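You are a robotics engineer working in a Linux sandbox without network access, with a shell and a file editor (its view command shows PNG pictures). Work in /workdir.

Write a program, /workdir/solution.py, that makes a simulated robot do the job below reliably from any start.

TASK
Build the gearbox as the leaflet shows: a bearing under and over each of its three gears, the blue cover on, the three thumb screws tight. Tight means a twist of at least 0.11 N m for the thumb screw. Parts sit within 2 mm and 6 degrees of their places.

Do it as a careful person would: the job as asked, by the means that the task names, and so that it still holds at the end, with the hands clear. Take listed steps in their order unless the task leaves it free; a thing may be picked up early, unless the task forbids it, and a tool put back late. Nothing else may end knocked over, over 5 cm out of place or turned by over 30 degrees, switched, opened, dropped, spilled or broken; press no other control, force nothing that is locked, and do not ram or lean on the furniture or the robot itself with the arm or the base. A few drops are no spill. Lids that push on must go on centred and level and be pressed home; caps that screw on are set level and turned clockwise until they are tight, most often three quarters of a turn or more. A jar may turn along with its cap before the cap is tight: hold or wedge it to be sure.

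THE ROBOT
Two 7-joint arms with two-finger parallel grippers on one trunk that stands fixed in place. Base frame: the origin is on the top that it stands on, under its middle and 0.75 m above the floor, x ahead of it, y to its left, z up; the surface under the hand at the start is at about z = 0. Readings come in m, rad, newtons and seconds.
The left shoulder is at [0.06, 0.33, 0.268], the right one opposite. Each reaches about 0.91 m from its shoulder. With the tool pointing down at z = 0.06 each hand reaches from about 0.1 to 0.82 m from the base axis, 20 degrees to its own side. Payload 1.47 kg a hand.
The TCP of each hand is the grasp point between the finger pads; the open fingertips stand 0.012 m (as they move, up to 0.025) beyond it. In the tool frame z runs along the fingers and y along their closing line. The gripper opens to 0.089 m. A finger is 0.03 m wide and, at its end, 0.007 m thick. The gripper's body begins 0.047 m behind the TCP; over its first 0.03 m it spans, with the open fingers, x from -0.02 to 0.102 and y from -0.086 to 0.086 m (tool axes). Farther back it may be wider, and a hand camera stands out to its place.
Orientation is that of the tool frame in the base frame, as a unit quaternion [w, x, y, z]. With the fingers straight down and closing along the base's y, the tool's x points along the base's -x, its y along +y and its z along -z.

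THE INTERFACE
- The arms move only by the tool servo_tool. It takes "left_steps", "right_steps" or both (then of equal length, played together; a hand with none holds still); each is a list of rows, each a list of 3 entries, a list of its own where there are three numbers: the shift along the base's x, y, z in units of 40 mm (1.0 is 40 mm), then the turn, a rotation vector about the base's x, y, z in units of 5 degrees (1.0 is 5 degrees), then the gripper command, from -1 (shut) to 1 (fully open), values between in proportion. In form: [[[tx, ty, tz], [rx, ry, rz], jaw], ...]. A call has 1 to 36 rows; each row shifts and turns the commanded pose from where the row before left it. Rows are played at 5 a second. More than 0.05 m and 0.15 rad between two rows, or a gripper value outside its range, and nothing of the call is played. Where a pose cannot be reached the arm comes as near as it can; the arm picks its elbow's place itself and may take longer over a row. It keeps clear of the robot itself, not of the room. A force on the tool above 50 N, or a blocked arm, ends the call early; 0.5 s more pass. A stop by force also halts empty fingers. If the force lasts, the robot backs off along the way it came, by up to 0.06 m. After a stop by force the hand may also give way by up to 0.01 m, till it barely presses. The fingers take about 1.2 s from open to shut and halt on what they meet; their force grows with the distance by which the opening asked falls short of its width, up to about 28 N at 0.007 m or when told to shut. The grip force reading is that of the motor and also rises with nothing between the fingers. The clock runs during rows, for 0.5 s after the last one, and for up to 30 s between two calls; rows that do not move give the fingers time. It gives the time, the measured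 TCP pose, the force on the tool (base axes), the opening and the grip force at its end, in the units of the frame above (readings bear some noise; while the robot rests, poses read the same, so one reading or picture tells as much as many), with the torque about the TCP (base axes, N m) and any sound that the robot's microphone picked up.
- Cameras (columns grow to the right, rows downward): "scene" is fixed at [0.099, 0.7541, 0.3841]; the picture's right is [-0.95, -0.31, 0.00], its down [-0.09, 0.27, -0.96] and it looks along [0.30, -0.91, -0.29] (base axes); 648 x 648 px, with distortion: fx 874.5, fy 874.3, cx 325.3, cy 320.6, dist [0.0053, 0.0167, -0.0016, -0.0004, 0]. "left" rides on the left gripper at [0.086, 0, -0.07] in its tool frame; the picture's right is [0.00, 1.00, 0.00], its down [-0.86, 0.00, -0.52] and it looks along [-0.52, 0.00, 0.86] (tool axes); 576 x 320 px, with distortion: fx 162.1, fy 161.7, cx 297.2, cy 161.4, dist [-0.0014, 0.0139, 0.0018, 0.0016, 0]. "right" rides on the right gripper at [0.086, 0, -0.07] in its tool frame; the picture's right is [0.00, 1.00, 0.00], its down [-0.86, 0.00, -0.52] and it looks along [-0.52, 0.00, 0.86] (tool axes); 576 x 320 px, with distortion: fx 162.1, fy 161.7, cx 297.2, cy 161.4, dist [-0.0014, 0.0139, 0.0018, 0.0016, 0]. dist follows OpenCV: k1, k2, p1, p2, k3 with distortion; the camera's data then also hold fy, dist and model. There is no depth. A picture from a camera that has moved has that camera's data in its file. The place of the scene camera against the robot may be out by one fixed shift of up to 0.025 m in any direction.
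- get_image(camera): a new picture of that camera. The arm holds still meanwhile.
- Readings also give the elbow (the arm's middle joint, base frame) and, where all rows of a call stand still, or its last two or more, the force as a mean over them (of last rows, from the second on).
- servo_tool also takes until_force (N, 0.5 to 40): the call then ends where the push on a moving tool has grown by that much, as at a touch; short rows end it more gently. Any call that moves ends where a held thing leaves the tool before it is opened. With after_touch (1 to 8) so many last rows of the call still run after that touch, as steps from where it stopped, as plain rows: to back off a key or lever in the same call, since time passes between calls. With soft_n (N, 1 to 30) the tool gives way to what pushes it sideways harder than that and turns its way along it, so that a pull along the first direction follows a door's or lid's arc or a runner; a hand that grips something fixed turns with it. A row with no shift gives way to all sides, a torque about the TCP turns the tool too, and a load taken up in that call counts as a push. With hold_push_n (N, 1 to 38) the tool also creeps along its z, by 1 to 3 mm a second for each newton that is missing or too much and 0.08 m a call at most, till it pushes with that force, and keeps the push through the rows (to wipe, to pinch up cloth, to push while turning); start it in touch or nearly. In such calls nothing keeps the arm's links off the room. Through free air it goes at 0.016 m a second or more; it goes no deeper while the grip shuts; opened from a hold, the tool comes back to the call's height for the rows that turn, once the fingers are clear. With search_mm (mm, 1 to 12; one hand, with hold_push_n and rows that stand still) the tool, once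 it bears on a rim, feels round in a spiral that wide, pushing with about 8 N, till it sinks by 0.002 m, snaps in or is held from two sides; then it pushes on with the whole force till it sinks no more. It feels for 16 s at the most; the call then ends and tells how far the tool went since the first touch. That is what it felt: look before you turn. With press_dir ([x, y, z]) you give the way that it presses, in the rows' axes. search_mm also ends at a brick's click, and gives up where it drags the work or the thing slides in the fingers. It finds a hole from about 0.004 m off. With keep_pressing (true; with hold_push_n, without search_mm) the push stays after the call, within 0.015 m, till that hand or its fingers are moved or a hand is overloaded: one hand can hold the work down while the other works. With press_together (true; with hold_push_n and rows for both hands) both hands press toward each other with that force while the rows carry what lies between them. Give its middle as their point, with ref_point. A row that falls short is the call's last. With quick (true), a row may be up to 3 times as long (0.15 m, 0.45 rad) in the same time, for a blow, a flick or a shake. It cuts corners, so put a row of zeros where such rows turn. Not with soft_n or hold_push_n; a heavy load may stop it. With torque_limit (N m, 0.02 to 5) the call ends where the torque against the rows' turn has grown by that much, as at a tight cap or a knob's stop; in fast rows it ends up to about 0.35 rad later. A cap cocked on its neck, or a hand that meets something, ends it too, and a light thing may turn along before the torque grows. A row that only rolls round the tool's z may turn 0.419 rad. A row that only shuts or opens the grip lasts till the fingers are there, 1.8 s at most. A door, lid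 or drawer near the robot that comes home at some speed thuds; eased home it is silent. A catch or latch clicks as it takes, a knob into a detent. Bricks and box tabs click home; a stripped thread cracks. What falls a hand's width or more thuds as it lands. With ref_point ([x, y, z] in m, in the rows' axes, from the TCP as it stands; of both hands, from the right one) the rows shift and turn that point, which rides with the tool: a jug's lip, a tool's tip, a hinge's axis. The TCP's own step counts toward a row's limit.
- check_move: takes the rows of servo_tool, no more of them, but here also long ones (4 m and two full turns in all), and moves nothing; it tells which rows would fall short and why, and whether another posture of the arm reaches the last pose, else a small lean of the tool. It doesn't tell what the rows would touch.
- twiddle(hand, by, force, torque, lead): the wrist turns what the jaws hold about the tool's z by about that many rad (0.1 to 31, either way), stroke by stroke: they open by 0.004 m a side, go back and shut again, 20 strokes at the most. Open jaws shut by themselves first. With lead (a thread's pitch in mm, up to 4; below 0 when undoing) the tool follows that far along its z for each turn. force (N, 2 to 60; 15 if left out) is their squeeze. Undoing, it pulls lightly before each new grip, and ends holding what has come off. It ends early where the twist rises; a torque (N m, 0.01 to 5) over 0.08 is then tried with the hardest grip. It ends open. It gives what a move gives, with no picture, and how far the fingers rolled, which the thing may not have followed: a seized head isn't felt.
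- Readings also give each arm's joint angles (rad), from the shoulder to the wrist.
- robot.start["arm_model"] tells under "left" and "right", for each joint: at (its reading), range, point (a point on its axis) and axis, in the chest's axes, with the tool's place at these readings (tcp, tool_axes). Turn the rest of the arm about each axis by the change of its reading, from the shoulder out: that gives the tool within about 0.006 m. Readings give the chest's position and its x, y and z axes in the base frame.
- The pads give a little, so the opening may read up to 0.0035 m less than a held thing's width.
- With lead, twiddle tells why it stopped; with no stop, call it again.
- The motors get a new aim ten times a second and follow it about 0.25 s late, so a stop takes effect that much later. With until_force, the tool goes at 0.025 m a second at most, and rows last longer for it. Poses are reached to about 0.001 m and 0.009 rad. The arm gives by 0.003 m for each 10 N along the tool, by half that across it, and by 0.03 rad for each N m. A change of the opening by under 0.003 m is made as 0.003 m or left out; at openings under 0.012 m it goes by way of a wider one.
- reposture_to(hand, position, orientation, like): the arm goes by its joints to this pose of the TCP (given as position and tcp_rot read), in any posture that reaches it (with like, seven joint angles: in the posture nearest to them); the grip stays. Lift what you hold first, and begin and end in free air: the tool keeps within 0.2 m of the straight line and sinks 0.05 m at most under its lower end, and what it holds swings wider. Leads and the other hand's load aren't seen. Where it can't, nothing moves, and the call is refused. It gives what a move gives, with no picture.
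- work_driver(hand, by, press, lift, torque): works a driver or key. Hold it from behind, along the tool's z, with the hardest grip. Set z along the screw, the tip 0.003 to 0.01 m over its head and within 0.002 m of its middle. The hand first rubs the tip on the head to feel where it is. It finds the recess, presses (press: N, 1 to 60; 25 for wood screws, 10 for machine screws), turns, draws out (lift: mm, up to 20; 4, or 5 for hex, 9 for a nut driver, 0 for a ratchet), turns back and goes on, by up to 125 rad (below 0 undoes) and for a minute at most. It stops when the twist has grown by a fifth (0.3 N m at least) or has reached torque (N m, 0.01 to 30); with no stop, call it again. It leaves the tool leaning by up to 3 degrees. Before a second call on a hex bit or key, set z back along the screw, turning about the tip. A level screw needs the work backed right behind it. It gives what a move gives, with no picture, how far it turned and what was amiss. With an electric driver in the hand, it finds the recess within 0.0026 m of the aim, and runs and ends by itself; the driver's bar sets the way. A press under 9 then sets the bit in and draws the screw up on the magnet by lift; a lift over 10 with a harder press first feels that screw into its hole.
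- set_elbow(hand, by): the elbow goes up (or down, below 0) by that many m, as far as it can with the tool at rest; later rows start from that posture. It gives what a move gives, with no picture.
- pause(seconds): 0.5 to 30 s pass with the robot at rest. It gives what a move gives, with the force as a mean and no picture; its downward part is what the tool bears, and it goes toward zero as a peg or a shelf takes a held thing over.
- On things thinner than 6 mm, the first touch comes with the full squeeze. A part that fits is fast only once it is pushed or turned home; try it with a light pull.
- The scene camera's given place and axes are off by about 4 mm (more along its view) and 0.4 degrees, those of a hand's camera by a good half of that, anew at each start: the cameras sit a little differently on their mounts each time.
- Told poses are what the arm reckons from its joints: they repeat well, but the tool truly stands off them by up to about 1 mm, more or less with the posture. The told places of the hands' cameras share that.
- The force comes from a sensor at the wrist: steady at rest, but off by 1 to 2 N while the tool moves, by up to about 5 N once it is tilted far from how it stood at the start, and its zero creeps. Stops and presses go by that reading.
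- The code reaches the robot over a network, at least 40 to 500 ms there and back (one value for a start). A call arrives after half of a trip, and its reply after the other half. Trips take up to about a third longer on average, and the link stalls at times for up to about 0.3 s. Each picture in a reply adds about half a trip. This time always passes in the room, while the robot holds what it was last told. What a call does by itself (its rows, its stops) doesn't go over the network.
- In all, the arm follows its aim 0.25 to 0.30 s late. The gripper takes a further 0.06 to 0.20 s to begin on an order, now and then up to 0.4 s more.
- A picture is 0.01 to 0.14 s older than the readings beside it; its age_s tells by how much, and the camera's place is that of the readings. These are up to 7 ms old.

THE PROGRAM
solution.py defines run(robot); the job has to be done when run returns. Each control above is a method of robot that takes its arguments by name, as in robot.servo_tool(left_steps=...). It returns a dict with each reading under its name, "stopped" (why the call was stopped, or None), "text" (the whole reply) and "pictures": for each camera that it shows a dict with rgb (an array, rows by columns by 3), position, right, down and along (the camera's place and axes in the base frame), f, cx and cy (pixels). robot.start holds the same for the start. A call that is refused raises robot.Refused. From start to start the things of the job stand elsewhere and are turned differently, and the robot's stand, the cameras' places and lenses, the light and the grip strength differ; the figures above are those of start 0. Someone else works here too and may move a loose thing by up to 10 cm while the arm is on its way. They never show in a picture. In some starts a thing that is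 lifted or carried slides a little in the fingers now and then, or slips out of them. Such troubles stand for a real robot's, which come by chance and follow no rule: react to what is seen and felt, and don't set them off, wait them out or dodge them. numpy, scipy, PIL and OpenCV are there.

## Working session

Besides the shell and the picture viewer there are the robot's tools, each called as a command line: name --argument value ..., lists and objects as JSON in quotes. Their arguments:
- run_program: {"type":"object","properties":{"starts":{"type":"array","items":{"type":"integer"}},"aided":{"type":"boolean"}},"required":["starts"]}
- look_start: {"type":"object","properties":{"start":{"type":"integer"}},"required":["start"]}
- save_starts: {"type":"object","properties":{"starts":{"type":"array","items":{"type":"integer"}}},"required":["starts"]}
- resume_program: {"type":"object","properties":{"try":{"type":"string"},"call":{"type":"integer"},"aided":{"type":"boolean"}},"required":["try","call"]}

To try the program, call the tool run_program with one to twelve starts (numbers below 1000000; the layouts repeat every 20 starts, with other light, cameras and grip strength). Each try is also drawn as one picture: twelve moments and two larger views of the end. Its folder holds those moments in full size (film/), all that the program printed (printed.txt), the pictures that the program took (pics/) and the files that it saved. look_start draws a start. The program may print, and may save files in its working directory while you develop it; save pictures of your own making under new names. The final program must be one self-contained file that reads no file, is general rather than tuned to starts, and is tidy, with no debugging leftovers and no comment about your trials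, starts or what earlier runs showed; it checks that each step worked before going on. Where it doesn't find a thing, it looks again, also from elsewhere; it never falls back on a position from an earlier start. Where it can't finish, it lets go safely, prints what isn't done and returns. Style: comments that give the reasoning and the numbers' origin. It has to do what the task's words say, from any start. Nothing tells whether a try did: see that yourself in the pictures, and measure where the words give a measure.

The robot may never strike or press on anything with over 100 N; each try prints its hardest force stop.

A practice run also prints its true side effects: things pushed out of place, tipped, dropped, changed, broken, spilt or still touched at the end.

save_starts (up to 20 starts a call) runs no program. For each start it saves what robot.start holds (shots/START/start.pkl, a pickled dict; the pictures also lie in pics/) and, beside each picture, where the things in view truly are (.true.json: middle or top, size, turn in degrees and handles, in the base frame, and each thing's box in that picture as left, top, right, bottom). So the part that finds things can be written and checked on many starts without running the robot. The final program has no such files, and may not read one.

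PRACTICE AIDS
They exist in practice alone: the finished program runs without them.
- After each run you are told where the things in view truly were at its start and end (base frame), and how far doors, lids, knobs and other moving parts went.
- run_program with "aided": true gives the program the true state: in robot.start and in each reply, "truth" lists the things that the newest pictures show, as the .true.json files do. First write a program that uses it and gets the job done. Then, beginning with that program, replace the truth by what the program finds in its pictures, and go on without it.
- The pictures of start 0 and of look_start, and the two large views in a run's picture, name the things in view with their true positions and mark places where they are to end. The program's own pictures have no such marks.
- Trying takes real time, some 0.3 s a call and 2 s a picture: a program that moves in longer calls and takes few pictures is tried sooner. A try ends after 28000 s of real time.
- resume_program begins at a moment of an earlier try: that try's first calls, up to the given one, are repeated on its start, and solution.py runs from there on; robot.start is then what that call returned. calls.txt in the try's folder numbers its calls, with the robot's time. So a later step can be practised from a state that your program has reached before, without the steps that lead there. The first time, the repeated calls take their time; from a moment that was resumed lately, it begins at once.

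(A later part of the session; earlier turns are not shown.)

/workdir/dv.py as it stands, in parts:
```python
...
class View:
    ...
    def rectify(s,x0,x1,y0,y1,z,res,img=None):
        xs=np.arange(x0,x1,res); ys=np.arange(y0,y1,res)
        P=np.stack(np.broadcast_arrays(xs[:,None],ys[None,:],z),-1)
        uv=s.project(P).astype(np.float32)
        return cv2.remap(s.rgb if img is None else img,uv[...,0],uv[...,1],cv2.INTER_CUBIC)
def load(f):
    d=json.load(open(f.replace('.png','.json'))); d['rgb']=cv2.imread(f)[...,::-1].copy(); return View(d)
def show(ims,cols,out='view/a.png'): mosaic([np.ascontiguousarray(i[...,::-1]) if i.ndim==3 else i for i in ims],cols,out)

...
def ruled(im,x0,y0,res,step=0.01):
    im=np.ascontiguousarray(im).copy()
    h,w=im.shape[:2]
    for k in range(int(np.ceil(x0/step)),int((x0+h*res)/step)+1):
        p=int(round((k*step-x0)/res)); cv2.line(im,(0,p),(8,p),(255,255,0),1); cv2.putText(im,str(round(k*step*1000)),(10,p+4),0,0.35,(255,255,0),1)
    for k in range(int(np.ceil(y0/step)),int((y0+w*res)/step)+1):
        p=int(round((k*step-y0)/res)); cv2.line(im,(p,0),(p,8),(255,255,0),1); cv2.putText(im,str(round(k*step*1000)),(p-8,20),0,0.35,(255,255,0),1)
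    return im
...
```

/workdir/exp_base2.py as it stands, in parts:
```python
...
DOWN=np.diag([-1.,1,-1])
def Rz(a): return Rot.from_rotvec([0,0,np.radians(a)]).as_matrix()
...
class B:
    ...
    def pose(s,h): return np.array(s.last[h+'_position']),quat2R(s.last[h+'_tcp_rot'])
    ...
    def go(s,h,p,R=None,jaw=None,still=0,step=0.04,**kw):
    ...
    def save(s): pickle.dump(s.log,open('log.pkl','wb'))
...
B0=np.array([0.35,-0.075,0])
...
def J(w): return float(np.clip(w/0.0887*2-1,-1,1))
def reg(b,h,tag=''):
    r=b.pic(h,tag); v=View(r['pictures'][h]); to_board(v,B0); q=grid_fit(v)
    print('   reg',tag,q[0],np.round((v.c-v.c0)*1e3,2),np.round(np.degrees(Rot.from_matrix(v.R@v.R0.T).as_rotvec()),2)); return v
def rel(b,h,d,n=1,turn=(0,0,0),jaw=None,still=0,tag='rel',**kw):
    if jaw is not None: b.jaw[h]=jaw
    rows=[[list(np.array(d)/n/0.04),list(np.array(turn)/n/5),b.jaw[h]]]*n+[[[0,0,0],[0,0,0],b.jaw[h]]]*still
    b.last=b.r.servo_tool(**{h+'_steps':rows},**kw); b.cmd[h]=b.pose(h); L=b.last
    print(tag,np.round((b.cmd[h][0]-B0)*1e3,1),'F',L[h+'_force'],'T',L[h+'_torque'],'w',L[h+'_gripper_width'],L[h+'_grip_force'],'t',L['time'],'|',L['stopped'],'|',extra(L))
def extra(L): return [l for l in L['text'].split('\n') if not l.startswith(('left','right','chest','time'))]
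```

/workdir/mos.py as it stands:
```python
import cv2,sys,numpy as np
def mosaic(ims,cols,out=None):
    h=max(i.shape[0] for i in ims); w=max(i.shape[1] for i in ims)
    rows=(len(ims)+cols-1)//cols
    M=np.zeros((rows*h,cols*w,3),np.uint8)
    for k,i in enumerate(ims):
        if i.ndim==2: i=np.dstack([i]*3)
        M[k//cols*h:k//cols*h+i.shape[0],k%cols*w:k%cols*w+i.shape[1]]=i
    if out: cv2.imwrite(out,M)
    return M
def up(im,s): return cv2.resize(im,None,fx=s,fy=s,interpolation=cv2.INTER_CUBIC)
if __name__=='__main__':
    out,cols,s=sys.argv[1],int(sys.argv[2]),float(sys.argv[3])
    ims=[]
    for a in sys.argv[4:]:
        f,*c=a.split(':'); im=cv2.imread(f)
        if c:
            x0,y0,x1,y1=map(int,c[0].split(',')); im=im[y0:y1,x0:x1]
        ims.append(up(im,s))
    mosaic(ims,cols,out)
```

```bash
cd /workdir; python3 - <<'E'
s=open('exp_base2.py').read()
s=s.replace("""'|',L['stopped'],'|',extra(L))""","""'|',[e[:230] for e in extra(L)])""")
s=s.replace("def extra(L): return [l for l","def extra(L): return [l.replace('the force on the tool changed by as much as was asked; the commanded pose now lies on the row\\'s line, as far along as the tool got','TOUCH') for l")
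s+='''
BIAS=np.array([0.00068,-0.00047,-0.00035])
B.rep=lambda s,h,tag: print('go!',s.last['stopped'],extra(s.last)) if s.last['stopped'] or extra(s.last) else None
def at(b,h,x,y,z,R=None,jaw=None,tol=0.0003):
    P=np.array([x,y,z])*1e-3+B0-BIAS
    b.cmd[h]=(b.pose(h)[0],b.cmd[h][1] if R is None else b.pose(h)[1])
    b.go(h,P,R,jaw=jaw,still=1)
    for i in range(4):
        e=P-b.pose(h)[0]
        if np.hypot(*e[:2])<tol: break
        b.cmd[h]=(P-e*0.8,b.cmd[h][1]); b.go(h,P)
def rel(b,h,d,n=1,turn=(0,0,0),jaw=None,still=0,tag='rel',**kw):
    if jaw is not None: b.jaw[h]=jaw
    rows=[[list(np.array(d)/n/40),list(np.array(turn)/n/5),b.jaw[h]]]*n+[[[0,0,0],[0,0,0],b.jaw[h]]]*still
    b.last=b.r.servo_tool(**{h+'_steps':rows},**kw); b.cmd[h]=b.pose(h); L=b.last
    if tag: print(tag,np.round((b.cmd[h][0]-B0+BIAS)*1e3,1),'F',L[h+'_force'],'T',L[h+'_torque'],'w',L[h+'_gripper_width'],L[h+'_grip_force'],'t',L['time'],'|',[e[:260] for e in extra(L)])
'''
open('exp_base2.py','w').write(s)
E
cat exp_base2.py > solution.py; cat >> solution.py <<'E'
def run(robot):
    b=B(robot); h='right'; R=Rz(-90)@DOWN
    b.go('left',[0.3,0.45,0.33])
    at(b,h,-25,-119,90,R,jaw=J(0.027),tol=1); at(b,h,-25,-119,52); reg(b,h,'pre')
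    rel(b,h,[0,0,0],jaw=-1,still=2,tag='grip'); reg(b,h,'grip')
    rel(b,h,[0,0,8],8,tag='lift'); at(b,h,-25,-119,70,tol=1); reg(b,h,'held')
    for dx,dy in ((0,0),(0.6,0),(0,1.0),(-1.4,0),(0,2.0)):
        at(b,h,dx,-29+dy,70,tol=1); at(b,h,dx,-29+dy,54); 
        if dx==dy==0: reg(b,h,'over')
        rel(b,h,[0,0,-10],10,until_force=4,tag='down %s %s'%(dx,dy))
        rel(b,h,[0,0,0],6,hold_push_n=6,tag='  push')
        rel(b,h,[0,0,8],8,tag='  up')
    at(b,h,1.5,-29+1.5,54); rel(b,h,[0,0,-10],10,until_force=3,tag='down')
    rel(b,h,[0,0,0],2,hold_push_n=8,search_mm=3,tag='search'); reg(b,h,'in')
    rel(b,h,[0,0,0],jaw=J(0.023),still=2,tag='open')
    rel(b,h,[0,0,15],5,tag='up'); reg(b,h,'after')
    at(b,h,0,-35,60,jaw=J(0.004)); rel(b,h,[0,0,-12],12,until_force=3,tag='feel')
    rel(b,h,[0,0,0],8,hold_push_n=15,tag='  push'); rel(b,h,[0,0,15],5,tag='up')
    b.save()
E
```

```text
(no output)
```

run_program --starts '[0]'

```text
start 0: the program ran to its end; ended at 104 s after 70 calls; force stops 0; side effects: none; picture: runs/008_start0/film.png
truly, at the start (base frame, m): large bearing middle [0.265, 0.055, 0.028], turned -90.0 degrees; large bearing middle [0.265, 0.115, 0.028], turned -90.0 degrees; small bearing middle [0.265, -0.2, 0.028], turned -90.0 degrees; small bearing middle [0.265, -0.25, 0.028], turned -90.0 degrees; small bearing middle [0.325, -0.2, 0.028], turned -90.0 degrees; small bearing middle [0.325, -0.25, 0.028], turned -90.0 degrees; differential gear middle [0.188, -0.126, 0.018], turned 156.0 degrees; idler shaft middle [0.446, 0.173, 0.028], turned 145.0 degrees; idler gear middle [0.176, 0.089, 0.005], turned -77.0 degrees; top shaft middle [0.258, 0.207, 0.022], turned -151.0 degrees; gearbox cover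 middle [0.423, -0.217, 0.032], turned -5.0 degrees; thumb screw middle [0.302, 0.134, 0.024], turned -113.0 degrees; thumb screw middle [0.461, 0.137, 0.024], turned -77.0 degrees; thumb screw middle [0.465, 0.049, 0.024], turned 23.0 degrees; lower gearbox half middle [0.35, -0.069, 0.023], turned -90.0 degrees; gearbox leaflet middle [0.617, -0.064, 0.133], turned -90.0 degrees
truly, at the end (base frame, m): large bearing middle [0.265, 0.055, 0.028], turned -90.0 degrees; large bearing middle [0.265, 0.115, 0.028], turned -90.0 degrees; small bearing middle [0.265, -0.2, 0.028], turned -90.0 degrees; small bearing middle [0.265, -0.25, 0.028], turned -90.0 degrees; small bearing middle [0.35, -0.11, 0.023], turned -90.0 degrees; small bearing middle [0.325, -0.25, 0.028], turned -90.0 degrees; differential gear middle [0.187, -0.126, 0.018], turned 156.0 degrees; idler shaft middle [0.446, 0.173, 0.028], turned 145.0 degrees; idler gear middle [0.176, 0.089, 0.005], turned -77.0 degrees; top shaft middle [0.258, 0.207, 0.022], turned -151.0 degrees; gearbox cover middle [0.423, -0.217, 0.032], turned -5.0 degrees; thumb screw middle [0.302, 0.134, 0.024], turned -113.0 degrees; thumb screw middle [0.461, 0.138, 0.024], turned -77.0 degrees; thumb screw middle [0.465, 0.049, 0.024], turned 23.0 degrees; lower gearbox half middle [0.351, -0.069, 0.023], turned -90.0 degrees; gearbox parts board middle [0.35, -0.075, 0.015], turned -90.0 degrees
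-28.6  53.6] F [0.1, 0.2, -0.4] T [-0.02, 0.02, 0.0] w 0.0188 28.1 t 30.2 | []
down 0.6 0 [  1.  -29.1  48. ] F [-0.3, 0.1, 0.6] T [-0.01, -0.02, 0.0] w 0.0188 28.0 t 38.5 | ['stopped in row 9 (right hand): TOUCH']
  push [  1.1 -28.9  48. ] F [-2.0, -1.3, 6.1] T [-0.1, 0.06, -0.01] w 0.0188 27.7 t 40.4 | []
  up [  0.7 -29.8  54.2] F [0.1, 0.2, 0.0] T [-0.02, 0.02, 0.0] w 0.0188 27.7 t 42.7 | []
down 0 1.0 [  0.6 -28.4  49.6] F [0.0, 0.0, 0.2] T [-0.03, 0.02, 0.0] w 0.0188 27.9 t 48.9 | ['stopped in row 8 (right hand): TOUCH']
  push [  0.9 -28.3  47.8] F [-1.8, -1.7, 6.3] T [-0.11, 0.07, 0.0] w 0.0188 27.2 t 50.8 | []
  up [  0.7 -28.1  54. ] F [0.2, 0.3, -0.4] T [-0.04, 0.03, 0.0] w 0.0188 27.7 t 53.1 | []
down -1.4 0 [ -1.6 -29.1  51. ] F [0.0, 0.3, 0.3] T [-0.05, -0.01, 0.0] w 0.0188 27.9 t 60.9 | ['stopped in row 7 (right hand): TOUCH']
  push [ -1.2 -28.8  47.7] F [-0.9, -0.7, 5.9] T [-0.07, 0.01, -0.01] w 0.0188 28.0 t 62.8 | []
  up [ -2.1 -29.8  53.2] F [0.0, 0.3, -0.1] T [-0.03, -0.01, 0.0] w 0.0188 27.5 t 65.1 | []
down 0 2.0 [  0.5 -27.2  50.8] F [0.1, 0.8, 0.4] T [-0.09, 0.0, 0.01] w 0.0188 28.1 t 72.7 | ['stopped in row 6 (right hand): TOUCH']
  push [  0.5 -27.2  50.8] F [-2.1, -1.0, 5.9] T [-0.15, 0.0, -0.02] w 0.0188 27.8 t 74.6 | []
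  up [  0.4 -27.2  56.7] F [-0.1, 0.4, -0.2] T [-0.06, -0.01, 0.0] w 0.0188 27.9 t 76.9 | []
down [  2.  -27.9  50.8] F [-0.1, 0.5, 0.6] T [-0.06, -0.03, 0.0] w 0.0188 27.8 t 81.6 | ['stopped in row 6 (right hand): TOUCH']
search [  1.9 -30.2  48.2] F [-0.5, 0.4, 0.7] T [-0.05, 0.0, 0.0] w 0.0192 28.0 t 92.6 | ['the right tool went since the first touch: [-0.0005, -0.0029, -0.0027]', 'stopped in row 2 (right hand): it sank and bears again, or is held from two sides; the commanded pose is now the measured one']
   reg in 759 [ 1.34 -1.18 -0.33] [ 0.01 -0.13  0.08]
open [  1.7 -30.2  48. ] F [-0.8, 0.5, 0.0] T [-0.06, 0.03, -0.01] w 0.0228 0.0 t 94.5 | []
up [  1.9 -30.3  63.4] F [-0.1, 0.5, 0.0] T [-0.07, -0.01, 0.0] w 0.0232 0.0 t 96.2 | []
   reg after 898 [ 0.94 -1.2  -0.52] [ 0.   -0.11  0.12]
feel [  0.1 -35.   50.6] F [-0.1, 0.6, 0.7] T [-0.06, -0.02, 0.01] w 0.004 0.1 t 100.7 | ['stopped in row 12 (right hand): TOUCH']
  push [  1.7 -34.   49.9] F [-2.4, -3.2, 14.9] T [-0.23, 0.02, -0.01] w 0.0 21.6 t 103.0 | []
up [ -0.2 -34.8  55.8] F [-0.2, 0.2, 0.0] T [-0.03, -0.02, 0.0] w 0.004 0.0 t 104.4 | ['stopped in row 5 (right hand): the held thing left the tool; the commanded pose is now the measured one']
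```

```bash
cd /workdir; D=$(ls -d runs/*/ | tail -1); head -22 ${D}printed.txt | cut -c1-260; python3 - <<E
from dv import *
L=pickle.load(open('${D}log.pkl','rb'))
show([up(l['pic']['rgb'][140:260,227:367],4) for l in L],3)
E
```

```text
   reg pre 607 [ 0.89 -1.15 -0.52] [ 0.02 -0.09  0.09]
grip [ -25.1 -119.4   52. ] F [0.7, 0.2, 0.2] T [-0.02, -0.01, 0.0] w 0.0188 27.9 t 13.2 | []
   reg grip 611 [ 0.96 -1.11 -0.5 ] [ 0.03 -0.09  0.11]
lift [ -25.2 -119.4   59.8] F [0.1, 0.4, -0.3] T [-0.06, 0.01, 0.0] w 0.0188 27.9 t 15.9 | []
   reg held 658 [ 0.9  -1.27 -0.45] [ 0.04 -0.08  0.11]
   reg over 818 [ 1.09 -1.08 -0.19] [ 0.03 -0.1   0.12]
down 0 0 [  0.6 -28.9  49.4] F [0.1, -0.1, 0.0] T [0.01, 0.02, 0.0] w 0.0188 27.8 t 26.0 | ['stopped in row 7 (right hand): TOUCH']
  push [  0.9 -28.4  48. ] F [0.0, -1.0, 5.0] T [-0.09, 0.04, 0.01] w 0.0188 27.8 t 27.9 | []
  up [  0.3 -28.6  53.6] F [0.1, 0.2, -0.4] T [-0.02, 0.02, 0.0] w 0.0188 28.1 t 30.2 | []
down 0.6 0 [  1.  -29.1  48. ] F [-0.3, 0.1, 0.6] T [-0.01, -0.02, 0.0] w 0.0188 28.0 t 38.5 | ['stopped in row 9 (right hand): TOUCH']
  push [  1.1 -28.9  48. ] F [-2.0, -1.3, 6.1] T [-0.1, 0.06, -0.01] w 0.0188 27.7 t 40.4 | []
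  up [  0.7 -29.8  54.2] F [0.1, 0.2, 0.0] T [-0.02, 0.02, 0.0] w 0.0188 27.7 t 42.7 | []
down 0 1.0 [  0.6 -28.4  49.6] F [0.0, 0.0, 0.2] T [-0.03, 0.02, 0.0] w 0.0188 27.9 t 48.9 | ['stopped in row 8 (right hand): TOUCH']
  push [  0.9 -28.3  47.8] F [-1.8, -1.7, 6.3] T [-0.11, 0.07, 0.0] w 0.0188 27.2 t 50.8 | []
  up [  0.7 -28.1  54. ] F [0.2, 0.3, -0.4] T [-0.04, 0.03, 0.0] w 0.0188 27.7 t 53.1 | []
down -1.4 0 [ -1.6 -29.1  51. ] F [0.0, 0.3, 0.3] T [-0.05, -0.01, 0.0] w 0.0188 27.9 t 60.9 | ['stopped in row 7 (right hand): TOUCH']
  push [ -1.2 -28.8  47.7] F [-0.9, -0.7, 5.9] T [-0.07, 0.01, -0.01] w 0.0188 28.0 t 62.8 | []
  up [ -2.1 -29.8  53.2] F [0.0, 0.3, -0.1] T [-0.03, -0.01, 0.0] w 0.0188 27.5 t 65.1 | []
down 0 2.0 [  0.5 -27.2  50.8] F [0.1, 0.8, 0.4] T [-0.09, 0.0, 0.01] w 0.0188 28.1 t 72.7 | ['stopped in row 6 (right hand): TOUCH']
  push [  0.5 -27.2  50.8] F [-2.1, -1.0, 5.9] T [-0.15, 0.0, -0.02] w 0.0188 27.8 t 74.6 | []
  up [  0.4 -27.2  56.7] F [-0.1, 0.4, -0.2] T [-0.06, -0.01, 0.0] w 0.0188 27.9 t 76.9 | []
down [  2.  -27.9  50.8] F [-0.1, 0.5, 0.6] T [-0.06, -0.03, 0.0] w 0.0188 27.8 t 81.6 | ['stopped in row 6 (right hand): TOUCH']
```

View /workdir/view/a.png

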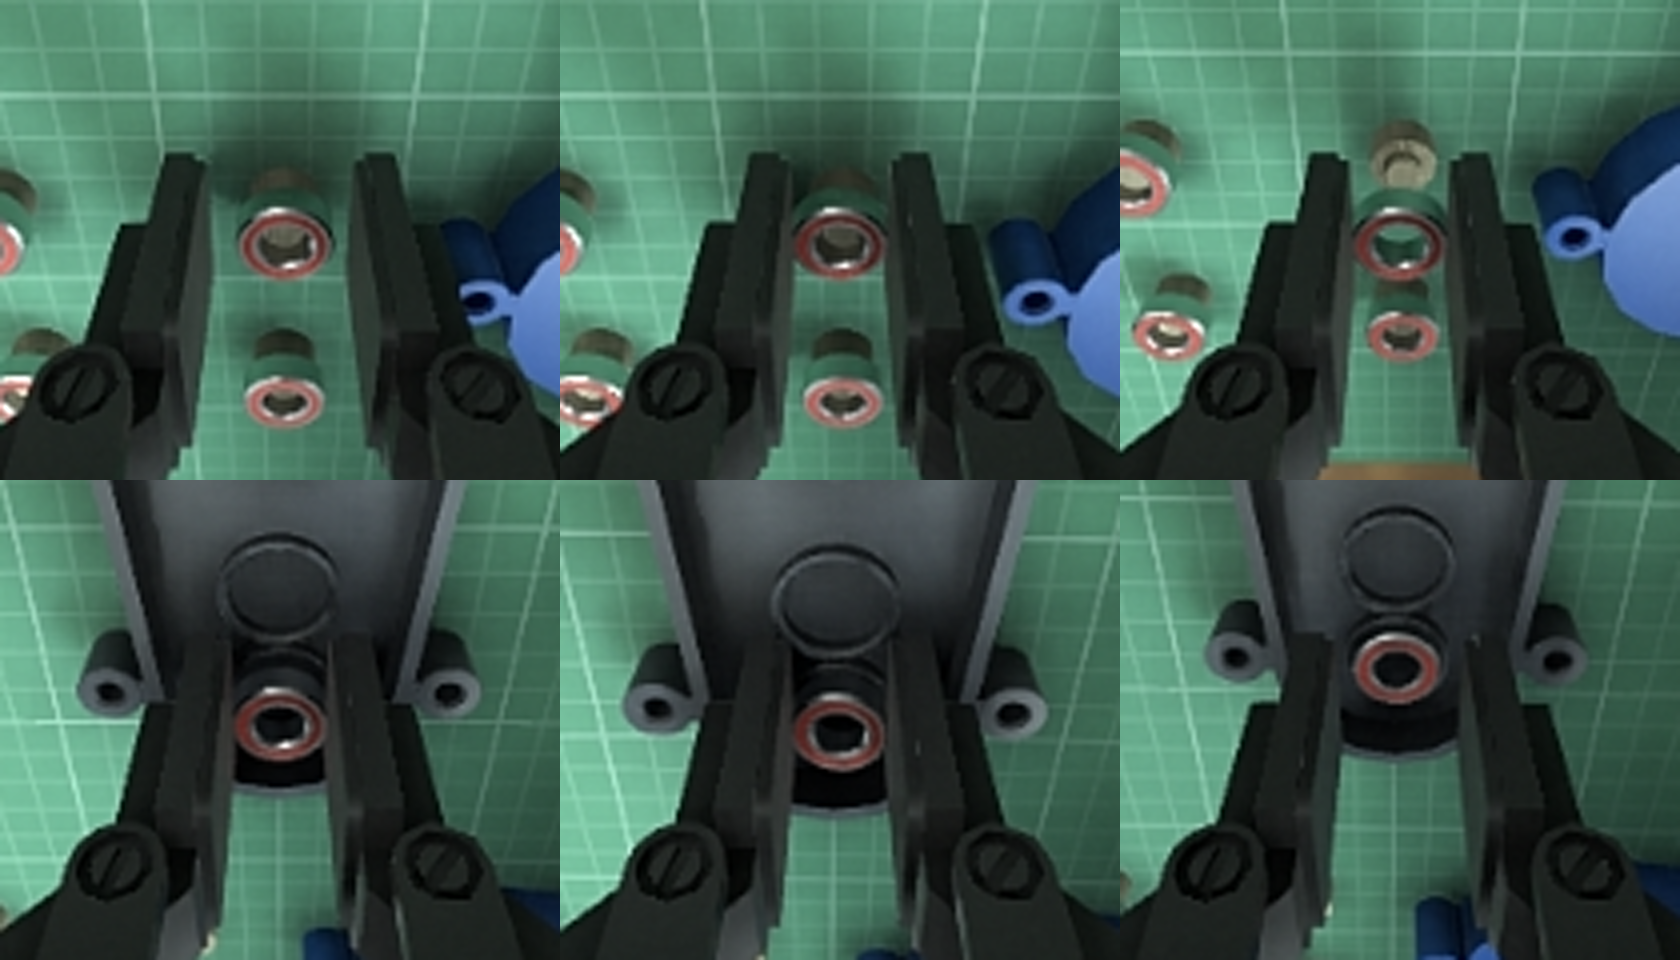

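```bash
cd /workdir; cat >> dv.py <<'E'
def truth(s):
    T={}
    for c in ['scene','left','right']:
        for t in json.load(open(f'shots/{s}/pics/000_{c}.true.json'))['things']: T[(t['name'],tuple(t['centre']))]=t
    return list(T.values())
def board_of(s):
    c=[t for t in truth(s) if t['name']=='lower gearbox half'][0]['centre']; return np.array([c[0],c[1]-0.006,0])
E
python3 - <<'E'
from dv import *
ims=[]
box=(-0.42,0.5,-0.75,0.85); res=0.0018
for s,z in ((2,0),(5,0),(3,0.09),(19,0.09),(16,0.09),(11,0)):
    v=load(f'shots/{s}/pics/000_scene.png'); v.c=v.c-board_of(s)
    ims.append(ruled(v.rectify(*box,z,res),box[0],box[2],res,0.1))
show(ims,2)
for s in range(20):
    for t in truth(s):
        if 'leaflet' in t['name']: print(s,np.round((np.array(t['centre'])-board_of(s))*1e3),t['yaw'],end='; ')
E
```

```text
0 [267.  11. 133.] -90.0; 2 [281.  40. 133.] -90.0; 5 [272. -44. 133.] -88.0; 7 [275.   2. 133.] -91.0; 8 [261. -45. 133.] -90.0; 9 [268.   3. 133.] -91.0; 11 [282.  34. 133.] -90.0; 13 [269.  35. 133.] -94.0; 14 [259.  26. 133.] -90.0; 15 [270. -18. 133.] -87.0; 17 [258. -25. 133.] -89.0; 18 [268. -52. 133.] -90.0; 
```

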